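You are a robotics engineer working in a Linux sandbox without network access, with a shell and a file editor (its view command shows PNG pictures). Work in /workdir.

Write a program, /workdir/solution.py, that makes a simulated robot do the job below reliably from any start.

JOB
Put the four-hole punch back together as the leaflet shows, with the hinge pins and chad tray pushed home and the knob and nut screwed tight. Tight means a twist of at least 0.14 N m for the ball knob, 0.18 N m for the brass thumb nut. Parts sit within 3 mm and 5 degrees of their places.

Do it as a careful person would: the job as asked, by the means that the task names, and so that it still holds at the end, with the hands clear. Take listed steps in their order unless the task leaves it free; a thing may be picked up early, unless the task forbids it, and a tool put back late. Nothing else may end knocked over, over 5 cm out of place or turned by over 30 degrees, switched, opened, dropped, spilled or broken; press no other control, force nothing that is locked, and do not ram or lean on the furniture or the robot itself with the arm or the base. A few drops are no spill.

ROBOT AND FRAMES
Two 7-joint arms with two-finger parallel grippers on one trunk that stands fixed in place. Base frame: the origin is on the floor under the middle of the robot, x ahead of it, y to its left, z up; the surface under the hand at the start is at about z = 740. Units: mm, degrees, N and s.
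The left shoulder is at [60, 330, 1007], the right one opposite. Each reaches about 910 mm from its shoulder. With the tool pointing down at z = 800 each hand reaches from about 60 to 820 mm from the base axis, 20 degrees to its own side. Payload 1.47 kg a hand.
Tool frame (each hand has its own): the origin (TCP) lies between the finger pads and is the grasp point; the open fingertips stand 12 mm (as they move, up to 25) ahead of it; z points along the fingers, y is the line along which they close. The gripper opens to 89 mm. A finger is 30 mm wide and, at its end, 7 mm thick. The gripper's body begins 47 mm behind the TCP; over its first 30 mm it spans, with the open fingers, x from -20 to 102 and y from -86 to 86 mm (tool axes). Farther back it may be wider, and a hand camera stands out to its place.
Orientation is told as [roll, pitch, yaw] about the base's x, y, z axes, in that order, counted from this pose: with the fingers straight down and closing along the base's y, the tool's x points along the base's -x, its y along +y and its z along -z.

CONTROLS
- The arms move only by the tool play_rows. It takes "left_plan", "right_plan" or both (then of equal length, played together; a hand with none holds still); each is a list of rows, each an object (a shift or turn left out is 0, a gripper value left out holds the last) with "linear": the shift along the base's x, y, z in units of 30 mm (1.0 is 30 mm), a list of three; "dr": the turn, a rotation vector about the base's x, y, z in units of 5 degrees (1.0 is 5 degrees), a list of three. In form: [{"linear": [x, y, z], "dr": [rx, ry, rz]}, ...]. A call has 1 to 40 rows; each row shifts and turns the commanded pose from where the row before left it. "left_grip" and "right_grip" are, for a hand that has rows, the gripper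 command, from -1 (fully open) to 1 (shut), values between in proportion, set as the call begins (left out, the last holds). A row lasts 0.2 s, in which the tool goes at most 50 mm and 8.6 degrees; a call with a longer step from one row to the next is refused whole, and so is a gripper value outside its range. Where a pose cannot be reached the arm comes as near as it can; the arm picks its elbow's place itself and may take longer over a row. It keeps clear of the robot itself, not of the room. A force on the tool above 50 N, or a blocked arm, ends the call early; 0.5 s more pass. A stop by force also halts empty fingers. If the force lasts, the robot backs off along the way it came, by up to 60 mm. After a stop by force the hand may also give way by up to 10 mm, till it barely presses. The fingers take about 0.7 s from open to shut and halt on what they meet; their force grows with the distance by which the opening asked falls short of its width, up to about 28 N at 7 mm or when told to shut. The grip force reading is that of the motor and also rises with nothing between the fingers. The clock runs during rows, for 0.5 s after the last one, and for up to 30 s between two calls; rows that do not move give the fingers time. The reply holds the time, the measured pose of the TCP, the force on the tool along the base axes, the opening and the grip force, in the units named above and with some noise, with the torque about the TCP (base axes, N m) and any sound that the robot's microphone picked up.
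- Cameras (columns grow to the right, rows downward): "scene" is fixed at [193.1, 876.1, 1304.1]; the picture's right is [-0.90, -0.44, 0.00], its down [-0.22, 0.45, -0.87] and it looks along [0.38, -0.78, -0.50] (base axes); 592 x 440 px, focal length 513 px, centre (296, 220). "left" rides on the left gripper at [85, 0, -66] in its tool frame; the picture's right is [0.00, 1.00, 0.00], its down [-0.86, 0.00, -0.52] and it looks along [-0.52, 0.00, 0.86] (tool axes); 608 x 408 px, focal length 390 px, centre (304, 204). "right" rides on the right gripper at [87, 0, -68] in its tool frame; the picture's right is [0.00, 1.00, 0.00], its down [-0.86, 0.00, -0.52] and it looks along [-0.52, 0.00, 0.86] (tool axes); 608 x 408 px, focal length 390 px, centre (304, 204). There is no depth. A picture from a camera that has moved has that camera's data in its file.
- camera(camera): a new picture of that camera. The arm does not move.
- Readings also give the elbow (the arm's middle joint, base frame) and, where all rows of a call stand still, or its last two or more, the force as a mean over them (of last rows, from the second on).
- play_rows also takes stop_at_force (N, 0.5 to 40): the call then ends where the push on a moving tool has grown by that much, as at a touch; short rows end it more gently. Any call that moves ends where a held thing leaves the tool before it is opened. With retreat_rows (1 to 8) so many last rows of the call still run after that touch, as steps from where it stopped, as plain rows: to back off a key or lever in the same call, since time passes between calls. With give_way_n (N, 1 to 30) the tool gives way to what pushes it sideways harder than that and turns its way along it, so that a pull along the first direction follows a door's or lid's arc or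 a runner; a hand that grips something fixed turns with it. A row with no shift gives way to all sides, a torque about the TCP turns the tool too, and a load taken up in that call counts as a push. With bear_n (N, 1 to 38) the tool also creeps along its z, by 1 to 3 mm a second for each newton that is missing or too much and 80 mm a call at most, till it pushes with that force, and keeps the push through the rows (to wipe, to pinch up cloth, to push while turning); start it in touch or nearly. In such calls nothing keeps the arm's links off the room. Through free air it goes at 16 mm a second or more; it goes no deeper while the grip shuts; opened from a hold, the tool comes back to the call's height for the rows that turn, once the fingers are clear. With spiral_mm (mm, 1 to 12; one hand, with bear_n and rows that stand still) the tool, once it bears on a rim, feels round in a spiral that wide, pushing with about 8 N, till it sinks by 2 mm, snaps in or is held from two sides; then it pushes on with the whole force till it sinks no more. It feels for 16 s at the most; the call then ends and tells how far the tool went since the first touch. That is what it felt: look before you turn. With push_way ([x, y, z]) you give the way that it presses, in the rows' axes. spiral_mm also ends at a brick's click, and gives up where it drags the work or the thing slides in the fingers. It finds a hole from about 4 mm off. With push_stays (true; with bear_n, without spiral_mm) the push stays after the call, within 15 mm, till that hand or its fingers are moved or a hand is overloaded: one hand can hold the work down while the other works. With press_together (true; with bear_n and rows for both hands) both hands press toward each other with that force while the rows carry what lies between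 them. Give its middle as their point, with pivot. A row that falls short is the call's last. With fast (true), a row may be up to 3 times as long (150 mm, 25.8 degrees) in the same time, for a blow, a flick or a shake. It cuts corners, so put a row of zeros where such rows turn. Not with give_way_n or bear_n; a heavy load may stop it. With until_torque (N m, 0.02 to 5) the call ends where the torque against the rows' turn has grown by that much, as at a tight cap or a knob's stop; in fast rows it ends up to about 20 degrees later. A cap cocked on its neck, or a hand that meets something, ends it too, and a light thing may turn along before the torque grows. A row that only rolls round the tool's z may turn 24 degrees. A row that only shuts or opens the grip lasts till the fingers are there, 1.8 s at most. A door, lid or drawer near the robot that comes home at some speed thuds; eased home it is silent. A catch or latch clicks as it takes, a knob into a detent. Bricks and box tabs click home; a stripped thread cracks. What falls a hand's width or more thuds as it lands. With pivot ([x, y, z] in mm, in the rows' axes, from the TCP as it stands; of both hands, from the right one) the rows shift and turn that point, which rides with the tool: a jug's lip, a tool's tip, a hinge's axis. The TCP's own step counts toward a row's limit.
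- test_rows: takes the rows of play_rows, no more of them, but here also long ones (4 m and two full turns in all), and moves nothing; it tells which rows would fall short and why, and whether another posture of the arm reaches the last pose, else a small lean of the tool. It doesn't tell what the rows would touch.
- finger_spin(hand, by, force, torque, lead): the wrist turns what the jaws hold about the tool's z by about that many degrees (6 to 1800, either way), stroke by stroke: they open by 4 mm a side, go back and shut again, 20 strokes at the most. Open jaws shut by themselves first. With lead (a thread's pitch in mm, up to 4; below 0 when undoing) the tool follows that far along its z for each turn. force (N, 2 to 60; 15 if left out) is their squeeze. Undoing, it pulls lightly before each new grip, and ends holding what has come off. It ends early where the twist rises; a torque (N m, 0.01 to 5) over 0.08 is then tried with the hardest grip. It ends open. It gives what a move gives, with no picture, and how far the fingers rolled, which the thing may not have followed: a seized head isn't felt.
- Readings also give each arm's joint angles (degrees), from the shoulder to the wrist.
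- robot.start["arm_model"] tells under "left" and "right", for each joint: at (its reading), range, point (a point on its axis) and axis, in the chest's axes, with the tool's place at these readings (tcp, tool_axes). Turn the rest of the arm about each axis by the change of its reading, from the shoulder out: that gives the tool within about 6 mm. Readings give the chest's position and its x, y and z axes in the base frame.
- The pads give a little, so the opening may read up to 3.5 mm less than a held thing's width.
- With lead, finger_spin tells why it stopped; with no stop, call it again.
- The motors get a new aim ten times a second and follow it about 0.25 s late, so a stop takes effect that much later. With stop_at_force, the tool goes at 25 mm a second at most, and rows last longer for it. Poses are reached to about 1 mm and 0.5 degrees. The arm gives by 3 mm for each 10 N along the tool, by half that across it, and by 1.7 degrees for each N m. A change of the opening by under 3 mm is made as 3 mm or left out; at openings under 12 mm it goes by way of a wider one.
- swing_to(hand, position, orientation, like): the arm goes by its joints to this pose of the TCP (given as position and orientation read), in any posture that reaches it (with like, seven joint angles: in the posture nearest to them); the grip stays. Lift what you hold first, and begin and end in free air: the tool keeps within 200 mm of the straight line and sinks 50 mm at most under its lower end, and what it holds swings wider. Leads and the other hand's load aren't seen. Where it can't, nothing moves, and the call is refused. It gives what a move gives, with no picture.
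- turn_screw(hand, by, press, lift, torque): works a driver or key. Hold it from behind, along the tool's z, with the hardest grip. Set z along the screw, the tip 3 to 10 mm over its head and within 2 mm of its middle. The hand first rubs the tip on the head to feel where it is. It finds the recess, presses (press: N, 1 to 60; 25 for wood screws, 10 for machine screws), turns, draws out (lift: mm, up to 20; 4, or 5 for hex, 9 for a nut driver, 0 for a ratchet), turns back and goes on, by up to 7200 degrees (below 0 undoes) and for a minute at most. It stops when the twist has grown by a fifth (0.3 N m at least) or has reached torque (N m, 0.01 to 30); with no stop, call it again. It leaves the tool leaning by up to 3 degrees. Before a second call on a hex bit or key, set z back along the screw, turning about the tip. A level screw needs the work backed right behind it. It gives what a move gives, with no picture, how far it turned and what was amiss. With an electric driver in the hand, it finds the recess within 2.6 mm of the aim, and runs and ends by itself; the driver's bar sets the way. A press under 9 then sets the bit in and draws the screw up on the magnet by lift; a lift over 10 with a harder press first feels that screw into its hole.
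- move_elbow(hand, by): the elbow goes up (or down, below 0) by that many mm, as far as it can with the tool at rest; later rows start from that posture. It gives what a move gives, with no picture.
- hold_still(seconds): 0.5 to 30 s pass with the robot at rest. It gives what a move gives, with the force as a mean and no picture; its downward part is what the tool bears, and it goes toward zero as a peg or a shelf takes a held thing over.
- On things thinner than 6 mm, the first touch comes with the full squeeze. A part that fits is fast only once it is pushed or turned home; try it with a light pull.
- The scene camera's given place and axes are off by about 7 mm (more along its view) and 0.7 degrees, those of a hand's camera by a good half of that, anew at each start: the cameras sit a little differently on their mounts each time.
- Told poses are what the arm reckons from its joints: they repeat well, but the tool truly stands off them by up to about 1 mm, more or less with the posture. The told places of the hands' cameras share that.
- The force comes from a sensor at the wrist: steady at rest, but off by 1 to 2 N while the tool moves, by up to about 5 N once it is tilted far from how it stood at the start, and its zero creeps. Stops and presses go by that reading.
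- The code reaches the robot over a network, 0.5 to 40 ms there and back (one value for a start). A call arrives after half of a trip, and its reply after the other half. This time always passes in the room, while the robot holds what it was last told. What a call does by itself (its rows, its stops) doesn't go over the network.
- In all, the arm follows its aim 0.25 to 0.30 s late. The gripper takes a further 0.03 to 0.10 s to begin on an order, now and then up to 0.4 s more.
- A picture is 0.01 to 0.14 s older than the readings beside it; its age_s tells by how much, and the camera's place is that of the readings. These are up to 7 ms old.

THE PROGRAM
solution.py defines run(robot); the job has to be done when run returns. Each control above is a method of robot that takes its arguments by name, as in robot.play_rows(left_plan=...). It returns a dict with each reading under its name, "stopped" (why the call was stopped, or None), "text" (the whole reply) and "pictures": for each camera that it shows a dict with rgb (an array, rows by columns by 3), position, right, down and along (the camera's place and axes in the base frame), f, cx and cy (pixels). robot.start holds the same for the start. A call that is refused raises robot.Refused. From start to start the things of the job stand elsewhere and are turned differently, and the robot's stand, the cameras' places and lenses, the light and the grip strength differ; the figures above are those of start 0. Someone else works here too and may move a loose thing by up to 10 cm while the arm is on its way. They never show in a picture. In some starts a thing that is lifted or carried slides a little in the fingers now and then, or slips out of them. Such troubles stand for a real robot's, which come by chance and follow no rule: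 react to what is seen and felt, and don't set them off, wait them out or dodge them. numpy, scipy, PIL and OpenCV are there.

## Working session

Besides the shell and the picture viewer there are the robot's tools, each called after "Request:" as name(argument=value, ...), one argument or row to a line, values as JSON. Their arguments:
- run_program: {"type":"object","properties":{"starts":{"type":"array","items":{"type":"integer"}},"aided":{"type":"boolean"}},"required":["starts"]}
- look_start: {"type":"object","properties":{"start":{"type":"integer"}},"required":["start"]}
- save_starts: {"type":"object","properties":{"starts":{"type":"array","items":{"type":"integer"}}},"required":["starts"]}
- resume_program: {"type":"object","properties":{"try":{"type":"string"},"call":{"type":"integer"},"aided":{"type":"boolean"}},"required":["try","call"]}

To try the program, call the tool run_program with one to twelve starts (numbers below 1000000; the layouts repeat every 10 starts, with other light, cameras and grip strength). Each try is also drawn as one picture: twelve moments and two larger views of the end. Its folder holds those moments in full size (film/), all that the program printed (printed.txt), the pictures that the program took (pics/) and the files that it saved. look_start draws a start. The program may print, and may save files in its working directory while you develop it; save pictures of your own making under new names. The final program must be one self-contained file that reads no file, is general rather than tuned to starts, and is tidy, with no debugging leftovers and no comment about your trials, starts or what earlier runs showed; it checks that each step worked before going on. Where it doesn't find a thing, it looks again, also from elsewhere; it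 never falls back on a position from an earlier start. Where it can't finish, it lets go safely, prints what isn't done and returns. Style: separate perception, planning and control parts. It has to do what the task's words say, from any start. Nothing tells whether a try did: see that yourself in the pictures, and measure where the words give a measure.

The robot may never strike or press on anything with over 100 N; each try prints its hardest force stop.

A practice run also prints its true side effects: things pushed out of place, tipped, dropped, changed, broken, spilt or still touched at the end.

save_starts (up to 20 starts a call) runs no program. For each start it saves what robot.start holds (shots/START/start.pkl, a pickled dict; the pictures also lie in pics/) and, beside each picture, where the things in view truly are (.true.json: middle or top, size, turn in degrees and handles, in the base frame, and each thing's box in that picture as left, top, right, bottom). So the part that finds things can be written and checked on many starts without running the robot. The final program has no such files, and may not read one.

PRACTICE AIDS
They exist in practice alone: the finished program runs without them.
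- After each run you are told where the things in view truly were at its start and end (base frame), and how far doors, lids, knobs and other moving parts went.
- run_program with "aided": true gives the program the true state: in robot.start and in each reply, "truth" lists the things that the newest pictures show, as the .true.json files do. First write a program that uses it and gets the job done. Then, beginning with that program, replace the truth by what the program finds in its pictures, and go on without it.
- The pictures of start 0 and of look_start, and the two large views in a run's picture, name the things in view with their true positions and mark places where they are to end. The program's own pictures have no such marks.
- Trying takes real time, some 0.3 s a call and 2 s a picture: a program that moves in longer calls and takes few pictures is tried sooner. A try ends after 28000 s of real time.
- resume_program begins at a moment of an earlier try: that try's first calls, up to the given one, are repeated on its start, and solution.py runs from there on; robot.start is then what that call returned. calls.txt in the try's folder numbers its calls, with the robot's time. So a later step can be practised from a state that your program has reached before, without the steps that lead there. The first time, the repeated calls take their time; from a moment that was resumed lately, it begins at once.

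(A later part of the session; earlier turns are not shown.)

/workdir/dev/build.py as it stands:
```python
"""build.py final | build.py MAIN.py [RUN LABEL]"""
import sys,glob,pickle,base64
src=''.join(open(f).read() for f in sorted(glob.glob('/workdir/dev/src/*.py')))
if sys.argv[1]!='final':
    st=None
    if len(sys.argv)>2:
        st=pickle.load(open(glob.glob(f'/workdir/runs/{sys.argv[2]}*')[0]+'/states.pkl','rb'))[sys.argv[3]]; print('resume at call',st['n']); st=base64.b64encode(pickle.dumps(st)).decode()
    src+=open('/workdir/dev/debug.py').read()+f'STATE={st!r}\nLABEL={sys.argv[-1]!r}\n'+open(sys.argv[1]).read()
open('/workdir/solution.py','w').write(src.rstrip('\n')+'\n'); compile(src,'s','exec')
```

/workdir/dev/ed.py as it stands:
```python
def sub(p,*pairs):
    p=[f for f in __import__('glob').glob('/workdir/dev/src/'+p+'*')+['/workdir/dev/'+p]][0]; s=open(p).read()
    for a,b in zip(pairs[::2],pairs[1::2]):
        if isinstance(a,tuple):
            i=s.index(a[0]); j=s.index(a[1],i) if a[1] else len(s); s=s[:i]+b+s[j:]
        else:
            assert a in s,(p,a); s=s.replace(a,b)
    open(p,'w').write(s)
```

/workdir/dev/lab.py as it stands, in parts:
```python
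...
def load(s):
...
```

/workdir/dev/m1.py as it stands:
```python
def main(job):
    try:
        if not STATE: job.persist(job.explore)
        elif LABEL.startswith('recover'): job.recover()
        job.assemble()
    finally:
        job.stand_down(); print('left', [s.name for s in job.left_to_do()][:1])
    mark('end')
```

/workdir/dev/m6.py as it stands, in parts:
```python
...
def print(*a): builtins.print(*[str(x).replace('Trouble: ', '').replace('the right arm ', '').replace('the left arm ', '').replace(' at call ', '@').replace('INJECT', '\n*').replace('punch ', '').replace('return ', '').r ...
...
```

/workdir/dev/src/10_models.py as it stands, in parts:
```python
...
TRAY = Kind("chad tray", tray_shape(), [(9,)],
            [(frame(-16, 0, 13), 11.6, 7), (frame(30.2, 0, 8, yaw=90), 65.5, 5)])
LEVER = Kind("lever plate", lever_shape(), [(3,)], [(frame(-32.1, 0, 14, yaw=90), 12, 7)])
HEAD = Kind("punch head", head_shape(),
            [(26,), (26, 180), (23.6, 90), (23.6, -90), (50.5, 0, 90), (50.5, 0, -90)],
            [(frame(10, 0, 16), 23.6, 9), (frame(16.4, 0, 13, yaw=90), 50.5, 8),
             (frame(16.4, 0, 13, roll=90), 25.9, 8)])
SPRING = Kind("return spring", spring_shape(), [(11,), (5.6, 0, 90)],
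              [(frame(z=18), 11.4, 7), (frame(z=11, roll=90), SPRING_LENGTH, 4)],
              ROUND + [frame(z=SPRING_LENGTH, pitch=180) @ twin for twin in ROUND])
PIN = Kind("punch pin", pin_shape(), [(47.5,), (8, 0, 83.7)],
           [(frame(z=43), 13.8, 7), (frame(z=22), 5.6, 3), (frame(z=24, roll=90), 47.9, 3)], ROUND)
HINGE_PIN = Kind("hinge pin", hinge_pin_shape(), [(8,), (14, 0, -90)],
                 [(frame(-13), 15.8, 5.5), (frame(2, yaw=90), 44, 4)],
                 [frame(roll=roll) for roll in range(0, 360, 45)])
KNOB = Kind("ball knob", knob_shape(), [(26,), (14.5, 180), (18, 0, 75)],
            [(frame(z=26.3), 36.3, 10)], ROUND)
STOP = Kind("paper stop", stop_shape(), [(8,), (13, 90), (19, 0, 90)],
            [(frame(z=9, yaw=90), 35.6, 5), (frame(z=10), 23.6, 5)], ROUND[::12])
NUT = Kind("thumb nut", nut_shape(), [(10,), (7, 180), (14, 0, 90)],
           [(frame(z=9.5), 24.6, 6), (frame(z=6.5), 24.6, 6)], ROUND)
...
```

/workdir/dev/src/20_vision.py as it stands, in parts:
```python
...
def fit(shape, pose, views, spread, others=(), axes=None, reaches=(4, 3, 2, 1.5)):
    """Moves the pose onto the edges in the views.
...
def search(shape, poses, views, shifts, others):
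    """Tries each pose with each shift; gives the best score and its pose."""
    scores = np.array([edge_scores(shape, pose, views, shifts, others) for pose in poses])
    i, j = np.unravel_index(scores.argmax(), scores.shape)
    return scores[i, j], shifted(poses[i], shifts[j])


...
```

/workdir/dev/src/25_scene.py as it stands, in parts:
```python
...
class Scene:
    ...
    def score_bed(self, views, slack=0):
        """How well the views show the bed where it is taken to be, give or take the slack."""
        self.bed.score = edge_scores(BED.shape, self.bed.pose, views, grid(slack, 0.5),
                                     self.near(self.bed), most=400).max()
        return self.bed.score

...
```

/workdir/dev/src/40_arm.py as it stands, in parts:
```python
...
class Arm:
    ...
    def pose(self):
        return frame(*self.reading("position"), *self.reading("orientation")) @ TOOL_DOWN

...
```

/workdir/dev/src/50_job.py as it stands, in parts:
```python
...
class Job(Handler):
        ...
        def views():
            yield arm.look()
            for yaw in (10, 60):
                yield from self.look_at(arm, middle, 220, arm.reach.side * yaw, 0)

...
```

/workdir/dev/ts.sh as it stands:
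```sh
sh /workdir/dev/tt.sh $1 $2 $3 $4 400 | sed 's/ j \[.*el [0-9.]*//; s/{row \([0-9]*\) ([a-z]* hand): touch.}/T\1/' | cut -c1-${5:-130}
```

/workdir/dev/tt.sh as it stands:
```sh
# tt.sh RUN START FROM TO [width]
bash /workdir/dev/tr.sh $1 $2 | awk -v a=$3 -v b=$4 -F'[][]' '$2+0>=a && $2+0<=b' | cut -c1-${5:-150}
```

View /workdir/pics/m.png

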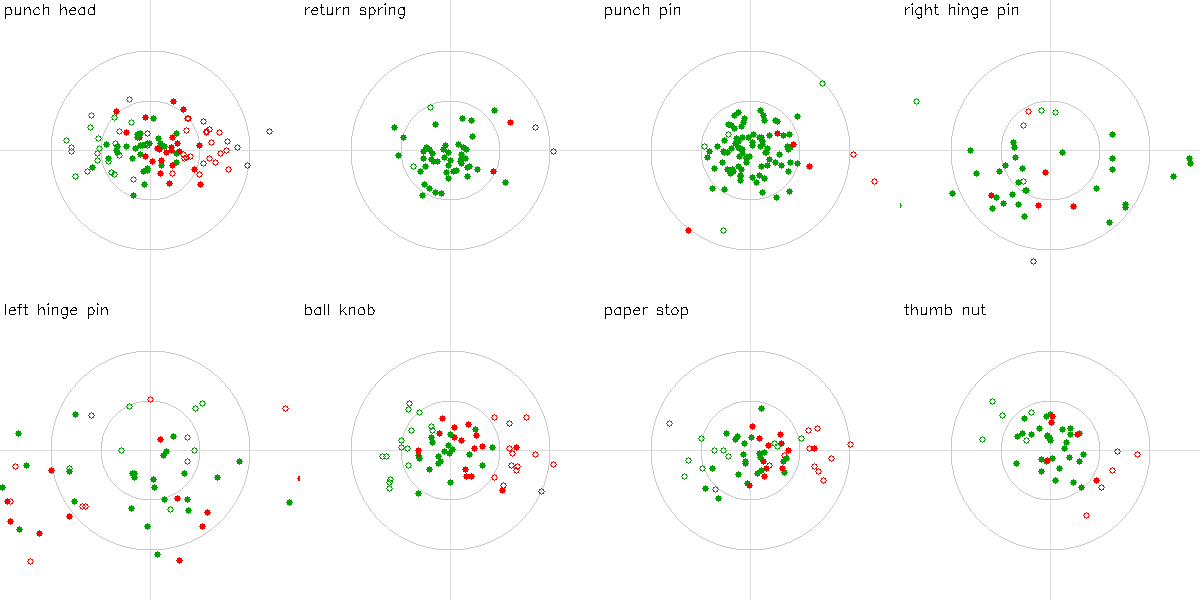

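```bash
cd /workdir; cat > /tmp/t9.py <<'E'
import glob,re,numpy as np
for f in sorted(glob.glob('/workdir/runs/*/trace.txt')):
    r=f.split('/')[-2]; L=open(f).read().split('\n'); on=False; out=''
    if int(r[:3])<30: continue
    for l in L:
        if '===== chad tray' in l: on=True
        if not on: continue
        m=re.match(r'\[(\d+)\] insert \[(.*?)\]',l)
        if m: aim=np.array(m[2].split(),float); out+=' |'; ins=True; continue
        if '_grip' in l or 'TROUBLE' in l or '=====' in l: ins=False
        q=re.search(r'stop_at_force.*?\[(.*?)\]',l)
        if q and ins:
            p=np.array(q[1].split(','),float); out+=f' {aim[0]-p[0]:.0f}'+(f'({p[2]-aim[2]:+.1f})' if out.count('|')%3==1 else '')
    if out: print(r[1:3]+r[9:],out)
E
python /tmp/t9.py
```

```text
3190  | -0(-0.2) | -0 | -0
3191  | 7(-0.8) -1(+0.4) | 0 | -0
3193  | -0(+0.0) | 0 | -0
3194  | -0(-0.5) | 0 | -0
32102  | | |
32105  | 1(-0.2) | 1 | 0
32108  | 0(-0.3) | 1 | 0
32109  | 9(+0.4) 9(+0.3) 9(+0.2) 8(+0.3) 9(+0.2) 8(+0.2) 9(+0.2) 7(+0.8) 9(+0.0) 8(+0.3) 9(+0.1) | 0 | -0 | 0(+0.1)
33110  | 0(-0.4) | 1 | -0
33114  | 0(-0.5) | -0 | 0
33115  | 0(-0.3) | 0 | -0
33116  | -0(+0.2) | 0 | 0
33118  | -0(-0.6) | 0 | 0
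33119  | 8(+1.7) 9(+1.6) 10(+1.7) 13(+1.8) 14(+1.5) 15(+1.7) 15(+1.5) 16(+1.7) 17(+1.4) -0(+1.5) | 10 10 10 10 10 | 0 | -1(-0.1) | -1
34112  | 1(+0.0) | 2 | 10 13 10 13 13 | -0(-0.4) | -0 | 0
34114  | -1(-0.7) | -0 | 0
34117  | 1(-0.1) | 0 | 1
34121  | 1(+0.2) | 1 | 0
34122  | 0(-0.1) | -0 | -1
34123  | 0(-0.8) | 0 | 0
35125  | 0(+0.1) | 1 | -1
35126  | -0(-0.2) | 0 | -0
35127  | -0(-0.3) | -0 | -1
35128  | -0(-0.5) | 0 | -1
39141  | -0(+0.3) | 1 | -0
39143  | -0(+0.0) | 1 | -0
39147  | 0(-0.4) | 0 | -0
40150  | 0(-0.3) | 1 | -0
40152  | -0(-0.1) | 0 | -0
40154  | -1(+0.5) | -0 | -0
40156  | 1(+0.1) | 1 | 0
40158  | 0(-0.1) | 1 | 0
40159  | 0(+0.3) | 0 | 0
43163  | 6(+0.1) 5(-0.1) 6(-0.1) 5(+0.2) 6(+0.0) 5(+0.1) 7(+0.1) 5(+0.0) 6(+0.1) 5(+0.6) 7(+0.0) | 0 | -0 | 1(-0.1)
43167  | 0(-0.1) | -0 | 0
```

```bash
cd /workdir; sed -n 700,706p runs/043_start163/calls.txt; grep "^\[70[2-9]\]\|^\[72[1-3]\]" runs/043_start163/trace.txt | cut -c1-420; cat > solution.py <<'E'
import numpy as np
def run(robot):
    def go(d, n=1, **k):
        r = robot.play_rows(right_plan=[{"linear": (np.array(d) / 30 / n).tolist()}] * n + ([] if k else [{}]), **k)
        print(d, k, r["right_position"], r["right_orientation"], r["right_force"], r["right_moment"], bool(r["stopped"]))
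    go([0, 0, 0]); robot.camera(camera="right"); robot.camera(camera="scene")
    go([-3, 0, 0]); go([0, 0, 1]); go([0, 0, 1]); go([0, 0, 1]); robot.camera(camera="right"); go([0, 0, -3]); go([0, 0, -2]); go([0, 0, 2])
    go([9, 0, 0], 7, stop_at_force=6); robot.camera(camera="right")
E
```

```text
700 1237.2 s play_rows
701 1238.2 s play_rows
702 1239.1 s play_rows
703 1240.5 s play_rows
704 1242.7 s play_rows
705 1243.7 s play_rows
706 1245.3 s play_rows
[702] 1239.1 play_r r 2  [358.5, 31.8, 785.3] [-0.3, -10.1, -0.9] F [1.2, 0.6, -0.7] M [-0.08, 0.23, 0.01] w 11.9 27.9 j [42, 15, 133, -107] el 1276.2 
[702] insert [413.53  26.12 785.9 ] [  0.  -10.1   2.1]
[703] 1240.5 play_r r 4  [401.0, 26.2, 786.0] [0.0, -10.4, 2.0] F [1.2, 0.6, 0.1] M [-0.12, 0.19, 0.01] w 11.9 27.6 j [37, 18, 129, -115] el 1268.9 
[704] 1242.7 play_r r 10 {'stop_at_force': 3} [407.8, 26.3, 786.0] [0.0, -10.4, 1.9] F [0.8, 0.9, -0.6] M [-0.11, 0.21, -0.04] w 11.9 28.0 j [37, 19, 128, -116] el 1266.9 {'stopped': 'stopped in row 9 (right hand): touch'}
[705] 1243.7 play_r r 2  [405.0, 25.9, 786.1] [0.0, -10.4, 2.0] F [1.3, 0.7, 0.0] M [-0.1, 0.22, 0.0] w 11.9 27.5 j [37, 19, 129, -115] el 1268.0 
[706] 1245.3 play_r r 7 {'stop_at_force': 3} [408.4, 27.0, 785.8] [0.0, -10.3, 1.7] F [0.0, 0.3, -0.5] M [-0.02, 0.22, -0.15] w 11.9 27.8 j [37, 19, 128, -115] el 1267.1 {'stopped': 'stopped in row 6 (right hand): touch'}
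[707] 1246.3 play_r r 2  [405.8, 26.4, 785.8] [0.0, -10.5, 2.0] F [2.2, 0.7, 2.2] M [-0.09, 0.23, 0.01] w 11.9 28.0 j [37, 19, 129, -115] el 1268.1 
[708] 1247.7 play_r r 6 {'stop_at_force': 3} [407.4, 27.0, 785.8] [-0.2, -10.1, 2.1] F [0.9, 0.0, 0.5] M [0.04, 0.06, -0.01] w 11.9 28.0 j [36, 19, 128, -116] el 1266.9 {'stopped': 'stopped in row 4 (right hand): touch'}
[709] 1248.6 play_r r 2  [404.5, 26.7, 786.3] [-0.3, -9.9, 2.1] F [1.2, 0.6, -0.7] M [-0.07, 0.22, 0.01] w 11.9 27.8 j [36, 19, 128, -116] el 1268.0 
[721] 1263.4 play_r r 2  [403.4, 24.7, 785.9] [0.1, -10.0, 2.1] F [0.6, 0.5, 0.8] M [-0.12, 0.21, 0.0] w 11.9 27.8 j [36, 18, 129, -116] el 1269.1 
[722] 1265.5 play_r r 8 {'stop_at_force': 3} [408.8, 25.8, 786.5] [0.1, -10.0, 1.8] F [0.5, 1.0, -1.1] M [-0.11, 0.22, -0.06] w 11.9 27.5 j [35, 19, 128, -116] el 1266.9 {'stopped': 'stopped in row 8 (right hand): touch'}
[723] 1266.5 play_r r 2  [406.9, 27.5, 785.9] [0.1, -10.1, 2.3] F [1.6, 0.6, 3.0] M [-0.11, 0.18, 0.0] w 11.9 28.1 j [36, 19, 128, -116] el 1267.0 
```

Request:
resume_program(
  try="043_start163",
  call=704,
)

```text
start 163: the program ran to its end; ended at 1253 s after 13 calls; force stops 0; side effects: big punch drawer is still touched; picture: runs/044_start163/film.png
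truly, at the start (base frame, mm): punch bed middle [555.0, 28.0, 801.0], turned -91.0 degrees; punch head middle [454.0, -278.0, 761.0], turned 134.0 degrees; return spring middle [521.0, 514.0, 759.0], turned -148.0 degrees; punch pin middle [681.0, 476.0, 772.0], turned -63.0 degrees; punch head middle [658.0, -274.0, 761.0], turned -32.0 degrees; return spring middle [494.0, 345.0, 759.0], turned -86.0 degrees; punch pin middle [464.0, 309.0, 772.0], turned 49.0 degrees; punch head middle [367.0, -1.0, 761.0], turned 162.0 degrees; return spring middle [704.0, 352.0, 759.0], turned 89.0 degrees; punch pin middle [728.0, 432.0, 772.0], turned 12.0 degrees; punch head middle [555.0, -381.0, 761.0], turned -58.0 degrees; return spring middle [552.0, 373.0, 759.0], turned -26.0 degrees; punch pin middle [497.0, 403.0, 772.0], turned 119.0 degrees; punch lever plate middle [343.0, 324.0, 760.0], turned -81.0 degrees; hinge pin middle [392.0, 79.0, 756.0], turned 7.0 degrees; hinge pin middle [338.0, 132.0, 756.0], turned 8.0 degrees
truly, at the end (base frame, mm): punch bed middle [555.0, 28.0, 801.0], turned -91.0 degrees; punch head middle [565.0, 68.0, 787.0], turned -91.0 degrees; return spring middle [548.0, -12.0, 806.0], turned 151.0 degrees; punch pin middle [547.0, -12.0, 803.0], turned -119.0 degrees; punch head middle [564.0, -12.0, 787.0], turned -91.0 degrees; return spring middle [550.0, 148.0, 806.0], turned -102.0 degrees; punch pin middle [550.0, 148.0, 803.0], turned 32.0 degrees; punch head middle [567.0, 148.0, 787.0], turned -90.0 degrees; return spring middle [546.0, -92.0, 806.0], turned 58.0 degrees; punch pin middle [546.0, -92.0, 803.0], turned -31.0 degrees; punch head middle [563.0, -92.0, 787.0], turned -91.0 degrees; return spring middle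 [548.0, 68.0, 806.0], turned -55.0 degrees; punch pin middle [549.0, 68.0, 803.0], turned 72.0 degrees; punch lever plate middle [532.0, 29.0, 838.0], turned -91.0 degrees; hinge pin middle [588.0, -123.0, 841.0], turned -10.0 degrees; hinge pin middle [593.0, 179.0, 841.0], turned -180.0 degrees
[0, 0, 0] {} [407.7, 26.3, 785.7] [0.0, -10.4, 2.0] [1.0, 0.5, -0.1] [-0.11, 0.22, -0.04] False
[-3, 0, 0] {} [404.9, 26.2, 786.0] [0.0, -10.4, 2.0] [1.0, 0.7, 0.1] [-0.09, 0.19, 0.0] False
[0, 0, 1] {} [404.8, 26.2, 786.6] [-0.1, -10.4, 2.0] [1.1, 0.8, -0.9] [-0.12, 0.21, 0.0] False
[0, 0, 1] {} [404.9, 26.2, 787.2] [-0.1, -10.4, 2.0] [1.2, 0.9, -0.9] [-0.14, 0.21, 0.0] False
[0, 0, 1] {} [405.0, 26.3, 788.2] [-0.1, -10.4, 2.0] [1.1, 0.8, -1.1] [-0.12, 0.2, 0.0] False
[0, 0, -3] {} [405.0, 26.3, 785.9] [0.0, -10.4, 2.0] [1.3, 0.5, 0.3] [-0.07, 0.2, 0.01] False
[0, 0, -2] {} [405.1, 26.5, 785.9] [0.0, -10.4, 2.0] [0.3, -0.6, 4.0] [-0.1, 0.24, 0.02] False
[0, 0, 2] {} [405.1, 26.5, 785.9] [0.0, -10.4, 2.0] [1.4, 0.6, 0.1] [-0.08, 0.22, 0.01] False
[9, 0, 0] {'stop_at_force': 6} [409.7, 26.6, 786.5] [0.1, -10.0, 1.6] [-0.9, 1.1, -0.4] [-0.07, 0.19, -0.16] True
```

```bash
cd /workdir/dev; sh ts.sh 043 168 400 440 125 | grep -v "^\[[0-9]*\] [0-9.]* l [23] \[" ; echo; sh ts.sh 043 168 470 492 125 | grep "held\|refit\|insert\|{6}\|pick\|confirm"
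```

```text
[400] 653.1 l 1 {g: 1.0} [420.7,253.3,765.5] [0.0,-0.1,71.5] F [0.2,-0.4,1.9] w 12.0 27.6 
[403] 661.1 l 26 [607.0,36.8,890.4] [-0.2,0.0,92.2] F [-0.5,-0.2,-3.5] w 12.0 28.2 
[404] held [ 0.04 -0.12 0.34] [-0.04 0.02 0.07] 0.19
[406] 665.1 l 10 [607.0,36.6,878.4] [-0.3,-0.2,92.8] F [0.0,0.0,-3.7] w 12.0 27.6 
[407] held [ 0.07 -0.25 0.54] [-0.06 0.06 0.09] 0.21
[407] refit [0. 0. 0. 0. 0. 0.] 0.63
[407] insert [604.46 36.32 845.82] [-0.1 -0.18 92.75]
[409] 670.9 l 29 {6} [604.3,36.1,850.6] [-0.4,-1.3,92.7] F [-0.2,-0.9,-1.1] w 12.0 27.9 T20
[411] 673.6 l 15 {6} [604.3,37.3,850.8] [-0.2,-1.0,92.8] F [0.0,-1.1,-1.3] w 12.0 28.1 T6
[413] 676.4 l 15 {6} [605.1,36.2,850.6] [-0.4,-1.0,93.0] F [-0.4,-0.8,-1.5] w 12.0 27.5 T6
[415] 679.1 l 15 {6} [604.7,34.7,850.3] [-0.3,-1.0,92.8] F [-0.3,-1.0,-1.5] w 12.0 28.6 T6
[417] 681.9 l 14 {6} [604.8,33.4,849.9] [-0.3,-1.0,93.0] F [-0.4,-1.2,-1.8] w 12.0 27.9 T6
[419] 684.6 l 14 {6} [604.7,33.5,850.3] [-0.2,-1.0,93.0] F [-0.3,-0.6,-1.6] w 12.0 27.9 T6
[420] 686.0 l 4 [606.6,36.1,878.0] [0.2,-0.1,92.5] F [-0.3,-0.2,-3.6] w 12.0 28.3 
[422] 689.9 l 11 [606.9,36.3,878.5] [0.0,0.0,92.5] F [-0.3,-0.2,-3.6] w 12.0 27.7 
[423] held [-0.04 -0.21 0.01] [ 0.01 -0.06 -0.03] 0.17
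[423] refit [0. 0. 0. 0. 0. 0.] 0.64
[423] insert [604.25 36.32 845.83] [-0.09 -0.11 92.72]
[425] 695.9 l 29 {6} [604.7,36.4,850.6] [-0.4,-1.1,92.8] F [-0.3,-0.3,-1.3] w 12.0 28.2 T21
[427] 698.7 l 15 {6} [603.0,36.7,850.7] [-0.3,-1.1,92.9] F [-0.4,-0.5,-1.6] w 12.0 27.9 T7
[429] 701.5 l 15 {6} [605.6,36.1,850.6] [-0.6,-0.9,93.1] F [-0.6,-0.8,-1.4] w 12.0 27.7 T6
[430] 702.8 l 4 [606.6,36.7,878.7] [-0.2,0.0,92.5] F [-0.5,-0.1,-3.5] w 12.0 28.0 
[432] 706.8 l 11 [606.1,36.4,878.8] [-0.2,-0.2,92.8] F [-0.4,-0.3,-3.2] w 12.0 28.0 
[433] held [-0.04 -0.02 0.25] [ 0.02 -0.05 -0.05] 0.18
[433] refit [0. 0. 0. 0. 0. 0.] 0.63
[433] insert [604.24 36.34 846.1 ] [-0.07 -0.07 92.66]
[435] 712.9 l 29 {6} [604.1,38.3,850.6] [-0.5,-1.0,93.0] F [-0.4,-1.2,-1.4] w 12.0 28.6 T21
[437] 715.5 l 14 {6} [604.1,37.4,850.8] [-0.5,-1.0,92.8] F [-0.3,-0.6,-1.8] w 12.0 28.1 T6
[439] 718.3 l 14 {6} [604.5,34.5,850.4] [-0.4,-1.0,92.9] F [-0.3,-0.8,-1.2] w 12.0 27.4 T6
[440] 719.6 l 4 [606.5,36.3,878.0] [0.0,-0.1,92.9] F [-0.4,-0.1,-3.5] w 12.0 28.3 
[440] TROUBLE
[440] ===== recover 440

[475] held [0.07 0.26 1.09] [ 0.06 0.29 -0.05] 0.49
[478] held [0.05 0.03 0.14] [ 0.05 0.19 -0.04] 0.48
[478] refit [0. 0. 0. 0. 0. 0.] 0.66
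[478] insert [604.5 36.82 846.76] [ 0.11 -0.42 -87.51]
[480] 788.6 l 29 {6} [604.9,36.5,844.7] [0.2,-0.2,-87.2] F [-0.9,-0.3,-1.6] w 12.0 28.0 T25
[492] 813.0 r 37 {6} [586.1,-48.7,848.3] [-0.1,-10.1,2.5] F [-0.8,-0.2,0.0] w 0.0 21.9 T28
```

```bash
cd /workdir/dev; cp -r src /tmp/src_bak12; grep -n "^ROUND_ABOUT" -B10 -A5 src/50_job.py; grep -n "^ROUND_ABOUT" src/*.py; sed -n '/def install/,/def insert/p' src/*.py | tail -16; grep -n "def persist" -A22 src/*.py | cut -d- -f3- | head -40
```

```text
291-                return
292-
293-
294-# ======================================================================================
295-# Control: the steps of the leaflet
296-# ======================================================================================
297-
298-FIRM = 14.0  # N, to push a part home without pushing the bed away
299-
300-# Where to try when a part is blocked: across and along the line on which the fingers close.
301:ROUND_ABOUT = ([(0, 0), (1.2, 0), (-1.2, 0)], [(0, 0), (0, 1.2), (0, -1.2)], [(2.4, 0), (-2.4, 0)])
302-UP_AND_DOWN = [(z, 0) for z in (0, 0.5, -0.5, 1, -1, 0.25, -0.25, 1.5, -1.5, 2, -2)]
303-SIDE_TO_SIDE = [(0, y) for y in (0, 1.2, -1.2, 2.4, -2.4)]
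304-
305-
306-class Job(Handler):
src/50_job.py:301:ROUND_ABOUT = ([(0, 0), (1.2, 0), (-1.2, 0)], [(0, 0), (0, 1.2), (0, -1.2)], [(2.4, 0), (-2.4, 0)])
            arm.setbacks.append(plan.put)
            raise Trouble(f"the {seat.name} does not go in")
        if seat.kind is HINGE_PIN:
            arm.feel(shifted(arm.aim, 25 * way), FIRM, 1.4)
        self.scene.put_in(self.let_go(arm), seat)
        if seat.kind is LEVER:
            middle = shifted(arm.aim, ahead)
            arm.feel(shifted(middle, 10 * ahead), 8, 1.5)
            arm.move(middle)
        arm.way_out = shifted(arm.aim, 40 * UP)
        self.withdraw(arm)
        if not self.looks_fitted(arm, seat, proud):
            self.scene.things.remove(thing)
            raise Trouble(f"the {seat.name} is not in its seat")

    def insert(self, arm, tool, way, depth, offsets, force, overshoot=12.0):
src/50_job.py:313:    def persist(self, step):
        """Does a step, and does it over after trouble."""
        self.inspected.clear()
        if self.scene:
            self.scene.begin_step()
        for arm in self.arms:
            arm.setbacks.clear()
        for attempt in range(8):
            try:
                if attempt:
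                    self.recover()
                return step()
            except (Trouble, ValueError, cv2.error) as trouble:  # also a fit with nothing to go by
                print(f"Trouble: {trouble}.")
        raise Lost("the same step failed again and again")

    def recover(self):
        """Gets ready to go on after trouble."""
        self.empty_hands()
        if self.focus is not None:
            self.check_next_seat()
            self.check_springs()
            self.take_stock()
```

```bash
cd /workdir/dev; cat > /tmp/e.py <<'E'
from ed import sub
sub('25','''        A large load hides too much of the bed for that.
''','''        They show few of its edges, so it is held near its anchor, lest it slide along the line
        of sight. A large load hides too much of it for any fit.
''','''views, (1, 1, 1, 0, 0, 0.2),''','''views, (0.2, 0.2, 0.2, 0, 0, 0.2),''',
'''self.score_bed(views[-1:], 3 * seat.kind.large)''','''self.score_bed(views[-1:], slack=3)''')
sub('50','''ROUND_ABOUT = ([(0, 0), (1.2, 0), (-1.2, 0)], [(0, 0), (0, 1.2), (0, -1.2)], [(2.4, 0), (-2.4, 0)])
''','''ROUND_ABOUT = ([(0, 0), (1.2, 0), (-1.2, 0)], [(0, 0), (0, 1.2), (0, -1.2)],
               [(1.2, 1.2), (1.2, -1.2), (-1.2, -1.2), (-1.2, 1.2)], [(2.4, 0), (-2.4, 0)])
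''','''without pushing the bed away
''','''without pushing the bed away

# How far in front of its seat a part is offered. The lever has to clear the backstop, and the
# others catch less on their pegs from that side.
AHEAD = {LEVER: 2.0, HEAD: 0.6, KNOB: 0.6, STOP: 0.5, NUT: 0.3}
''','''ahead = 2 * self.scene.bed.pose[:3, 0] * (seat.kind is LEVER)''','''ahead = AHEAD.get(seat.kind, 0) * self.scene.bed.pose[:3, 0]''',
'''(2.5 if arm.load.kind in (SPRING, LEVER, STOP, TRAY) else 3.5)''','''(3.5 if arm.load.kind in (HEAD, PIN, HINGE_PIN) else 2.5)''')
E
PYTHONPATH=. python /tmp/e.py; python build.py m1.py
```

```text
(no output)
```

Request:
run_program(
  starts=[170,171,172,174,177,178],
)

```text
start 170: the simulator could not run this start; take another

start 171: the program ran to its end; ended at 1163 s after 740 calls; force stops 0; side effects: big punch knob is still touched; picture: runs/045_start171/film.png
truly, at the start (base frame, mm): punch bed middle [542.0, -76.0, 795.0], turned -91.0 degrees; punch head middle [431.0, -129.0, 755.0], turned -34.0 degrees; return spring middle [680.0, 228.0, 753.0], turned -112.0 degrees; punch pin middle [462.0, 428.0, 766.0], turned -75.0 degrees; punch head middle [353.0, -167.0, 755.0], turned 165.0 degrees; return spring middle [514.0, 313.0, 753.0], turned -92.0 degrees; punch pin middle [445.0, 1.0, 766.0], turned -131.0 degrees; punch head middle [473.0, -478.0, 755.0], turned 144.0 degrees; return spring middle [743.0, 349.0, 753.0], turned -5.0 degrees; punch pin middle [372.0, 43.0, 766.0], turned 168.0 degrees; punch head middle [564.0, -353.0, 755.0], turned -83.0 degrees; return spring middle [685.0, 294.0, 753.0], turned -140.0 degrees; punch pin middle [527.0, 167.0, 766.0], turned -122.0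 degrees; punch lever plate middle [362.0, 228.0, 754.0], turned -89.0 degrees; hinge pin middle [333.0, -29.0, 750.0], turned -19.0 degrees; hinge pin middle [296.0, -99.0, 750.0], turned 12.0 degrees
truly, at the end (base frame, mm): punch bed middle [542.0, -76.0, 795.0], turned -91.0 degrees; punch head middle [553.0, -36.0, 782.0], turned -90.0 degrees; punch head middle [555.0, 44.0, 782.0], turned -91.0 degrees; return spring middle [538.0, 44.0, 800.0], turned -109.0 degrees; punch head middle [552.0, -116.0, 782.0], turned -90.0 degrees; punch lever plate middle [520.0, -75.0, 832.0], turned -91.0 degrees; hinge pin middle [581.0, 73.0, 836.0], turned 5.0 degrees; paper stop middle [380.0, -54.0, 749.0], turned -166.0 degrees; chad tray middle [300.0, -353.0, 753.0], turned 86.0 degrees; brass thumb nut middle [266.0, 32.0, 750.0], turned 133.0 degrees; desk speaker middle [631.0, 555.0, 806.0], turned -95.0 degrees; label printer middle [630.0, 669.0, 785.0], turned -95.0 degrees
Trouble: the left arm stopped in row 5 (left hand): the held thing left the tool; the commanded pose is now the measured one.
 at call 496
left ['ball knob']
me} is to be seen")
<run_path>.Lost: no loose ball knob is to be seen

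start 172: the simulator could not run this start; take another

start 174: the simulator could not run this start; take another

start 177: the simulator could not run this start; take another

start 178: the simulator could not run this start; take another
```

```bash
cd /workdir/dev; free -m | head -2; ls -d ../runs/04[4-9]*; sh ts.sh 045 171 480 530 150
```

```text
               total        used        free      shared  buff/cache   available
Mem:            3984         351        3665          13         183        3633
../runs/044_start163
../runs/045_start170
../runs/045_start171
../runs/045_start172
../runs/045_start174
../runs/045_start177
../runs/045_start178
[480] 761.3 l 5 [581.7,98.1,896.8] [0.0,0.0,-91.0] F [0.3,0.2,0.0] w 23.5 0.1 
[481] shortfall left hinge pin [1. 0.48]
[481] ===== ball knob
[482] 762.5 l 1 {g: -0.17} [581.6,98.1,896.6] [0.0,0.0,-91.0] F [0.2,0.2,-0.1] w 51.5 0.0 
[484] 770.9 l 38 [524.5,-88.9,892.9] [-0.3,0.1,-15.9] F [0.3,0.2,0.0] w 51.5 0.0 
[485] pick ball knob [ 288.21 -168.86 762.49] left 2.5 [ 0. 0. -45.] [ 0. 0. -16.14] [ 0. 0. 40.48]
[486] 771.7 l 1 {g: -0.17} [524.5,-88.8,892.9] [-0.3,0.1,-15.8] F [0.4,0.1,0.0] w 51.5 0.1 
[488] 774.7 l 11 [323.3,-203.0,837.8] [0.0,0.0,-44.8] F [0.3,0.2,-0.3] w 51.5 0.1 
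[489] confirms ball knob [-0.25 -0.34 0. 0. 0. 0. ] 0.7 True
[491] 776.4 l 5 [288.0,-168.1,812.8] [0.1,0.0,-44.7] F [0.2,0.1,-0.1] w 51.5 0.0 
[492] 778.4 l 7 {5} [287.6,-168.8,782.0] [0.0,0.0,-44.8] F [0.2,0.0,-0.1] w 51.5 0.0 
[493] 779.3 l 1 {g: 1.0} [287.7,-168.6,783.1] [0.1,0.0,-44.8] F [0.2,0.2,0.2] w 35.5 27.9 
[494] 780.5 l 3 [288.4,-168.2,807.3] [0.0,0.0,-44.8] F [0.1,0.3,-0.4] w 35.5 28.7 
[496] 781.9 l 21 [313.6,-168.8,834.0] [0.0,0.1,-44.8] F [0.3,0.1,0.0] w 0.0 21.3 {row 5 (left hand): the held thing left the tool; the commanded pose 
[496] TROUBLE
[496] ===== recover 496
[498] 787.1 l 18 [329.8,478.6,1050.1] [-0.1,0.1,60.0] F [0.2,0.1,-0.2] w 0.0 21.5 
[500] 790.1 r 12 [305.6,-170.2,981.5] [0.3,19.9,15.3] F [0.7,0.3,-0.2] w 23.5 0.0 
[501] 791.7 r 1 {g: -1.0} [305.5,-170.3,981.5] [0.3,19.9,15.3] F [0.6,0.2,-0.4] w 88.5 0.0 
[504] 793.9 r 7 [246.9,-150.4,971.1] [0.0,4.9,-14.6] F [0.6,0.2,-0.2] w 88.5 0.1 
[507] 796.7 r 10 [296.2,-101.8,971.8] [0.1,5.1,-74.8] F [0.2,0.0,0.0] w 88.5 0.0 
[508] update 1s bed(541,-75)0/0.74 stan(727,-76)0/0.64 rack(598,249)0/0.77 nut(265,31)0/0.74 tray(300,-353)0/0.65 stop(380,-54)0/0.75
[508] look_for ball knob False [(-0.19,[466.0,-84.0,758.0],2,0),(-0.22,[466.0,-91.0,762.0],0,0)]
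[510] 802.7 r 12 [507.3,-154.8,981.3] [0.2,19.9,0.2] F [-0.1,0.7,0.3] w 88.5 0.0 
[513] 805.1 r 8 [428.2,-132.0,965.0] [0.1,-0.2,-14.8] F [0.3,0.3,0.1] w 88.5 0.0 
[516] 808.4 r 12 [515.7,-86.2,971.6] [0.0,4.8,-89.9] F [0.3,0.1,-0.1] w 88.5 0.0 
[517] update 1s bed(541,-75)0/0.71 stan(727,-76)0/0.64 rack(598,249)0/0.77 nut(265,31)0/0.74 tray(300,-353)0/0.65 stop(380,-54)0/0.77
[517] look_for ball knob False [(-0.16,[546.0,13.0,784.0],2,0),(-0.22,[549.0,2.0,788.0],1,0)]
[519] 813.7 r 12 [330.3,-479.9,1049.6] [-0.2,0.1,-60.2] F [0.2,0.6,-0.2] w 88.5 0.0 
[521] 818.2 l 15 [510.9,7.5,983.6] [0.0,19.9,-14.9] F [-0.2,0.2,0.1] w 0.0 21.1 
[522] 819.5 l 1 {g: -1.0} [510.9,7.5,983.6] [0.0,19.9,-14.9] F [-0.2,0.1,0.2] w 88.8 0.1 
[525] 821.9 l 8 [428.4,5.4,966.9] [0.1,0.0,0.1] F [0.3,0.1,-0.4] w 88.8 0.0 
[528] 825.1 l 12 [500.2,-61.9,974.1] [0.0,5.0,74.9] F [0.1,0.2,-0.2] w 88.8 0.0 
[529] update 3s bed(541,-75)0/0.59 stan(727,-76)0/0.64 rack(598,249)0/0.77 nut(265,31)0/0.74 tray(300,-353)0/0.65 stop(380,-54)0/0.71
[529] look_for ball knob False [(-0.25,[658.0,-158.0,758.0],2,0),(-0.27,[658.0,-150.0,762.0],1,0)]
[529] ===== ball knob
```

View /workdir/runs/045_start171/film.png

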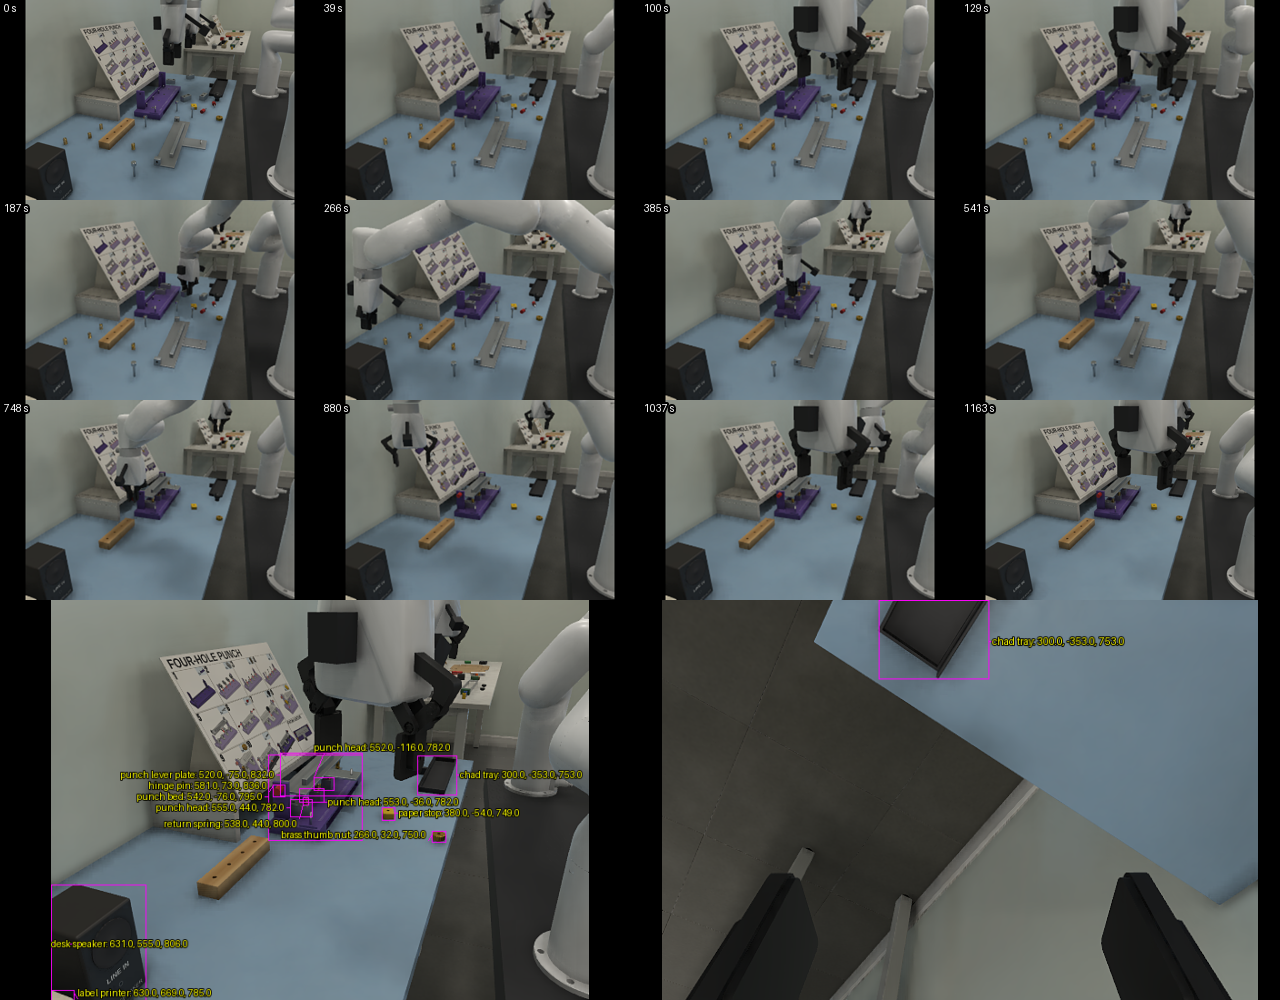

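```bash
cd /workdir; ls runs/045_start170 runs/045_start172; cat > dev/tries.py <<'E'
import glob,re,sys
for f in sorted(glob.glob(f'/workdir/runs/{sys.argv[1]}*/trace.txt')):
    out=''; ins=False
    for l in open(f):
        m=re.match(r'\[\d+\] ===== (.*)',l)
        if m: out+=' '+(m[1].split()[-2][:2] if m[1][-1].isdigit() else m[1].split()[-1][:4])
        if ' insert [' in l: ins=True
        elif '_grip' in l or '=====' in l: ins=False
        elif ins and 'stop_at_force' in l and '14.0}' not in l: out+='.'
    print(f.split('/')[-2][9:],out)
E
python dev/tries.py 040; python dev/tries.py 045; ps aux --sort=-rss | head -4 | cut -c1-150; tail -5 solution.py
```

```text
runs/045_start170:
pics
printed.txt
solution.py
trace.txt

runs/045_start172:
pics
printed.txt
solution.py
trace.txt
150  he. he. he. he. sp. sp. sp. sp. pi. pi. pi. pi. plat. pin. pin. knob.. knob stop. nut. nut tray... tray pin pin end
152  he re he. he.. he. he. sp. sp... sp. sp. pi. pi. pi. pi. plat. pin. pin. knob... knob stop. nut. nut tray... tray pin pin end
154  he. he.... he. he. sp. sp. sp. sp. pi. pi. pi. pi. plat. pin. pin. knob... knob stop. nut... nut tray... tray pin pin end
156  he... he.. he... he... sp. sp. sp. sp. pi. pi. pi. pi. plat re plat. pin. pin. knob... knob stop re stop.. nut... nut tray... tray pin pin end
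158  he. he. he. he. sp. sp. sp. sp. pi. pi. pi. pi.. plat. pin. pin.. knob. knob stop... nut re nut. nut tray... tray pin pin end
159  he... he. he re he re he.... he.... sp. sp. sp. sp. pi. pi. pi. pi. plat. pin.. pin. knob.. knob stop. nut. nut tray... tray pin pin end
170  he... he. he. he. sp. sp. sp. sp. pi. pi. pi. pi. plat. pin. pin. knob. knob stop. nut. nut tray re tray re tray
171  he. he. he. he. sp. sp. sp. sp. pi. pi. pi. pi. plat. pin....... pin. knob re knob
172  he. he. he. he. sp. sp. sp. sp. pi. pi. pi. pi. plat.. pin. pin. knob re knob. knob stop.. nut re nut re nut. nut
174  he. he. he re he. he. sp. sp. sp. sp. pi. pi. pi. pi re pi. plat. pin. pin. knob... knob stop. nut. nut tray... tray pin pin
177  he. he. he. he re he. sp. sp. sp. sp. pi. pi. pi. pi. plat. pin.. pin.... knob. knob stop. nut. nut tray
178  he. he. he. he. sp. sp. sp. sp. pi. pi. pi. pi............. re pi. plat. pin. pin. knob. knob stop.. nut re nut re nut
USER       PID %CPU %MEM    VSZ   RSS TTY      STAT START   TIME COMMAND
root         1  0.4  0.3  66720 14868 ?        S<Ll Jan03   6:11 /process_api --firecracker-init --addr 0.0.0.0:2024 --max-ws-buffer-size 32768 --bloc
agent    24988  0.0  0.1   7112  4176 ?        R    20:24   0:00 ps aux --sort=-rss
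        elif LABEL.startswith('recover'): job.recover()
        job.assemble()
    finally:
        job.stand_down(); print('left', [s.name for s in job.left_to_do()][:1])
    mark('end')
```

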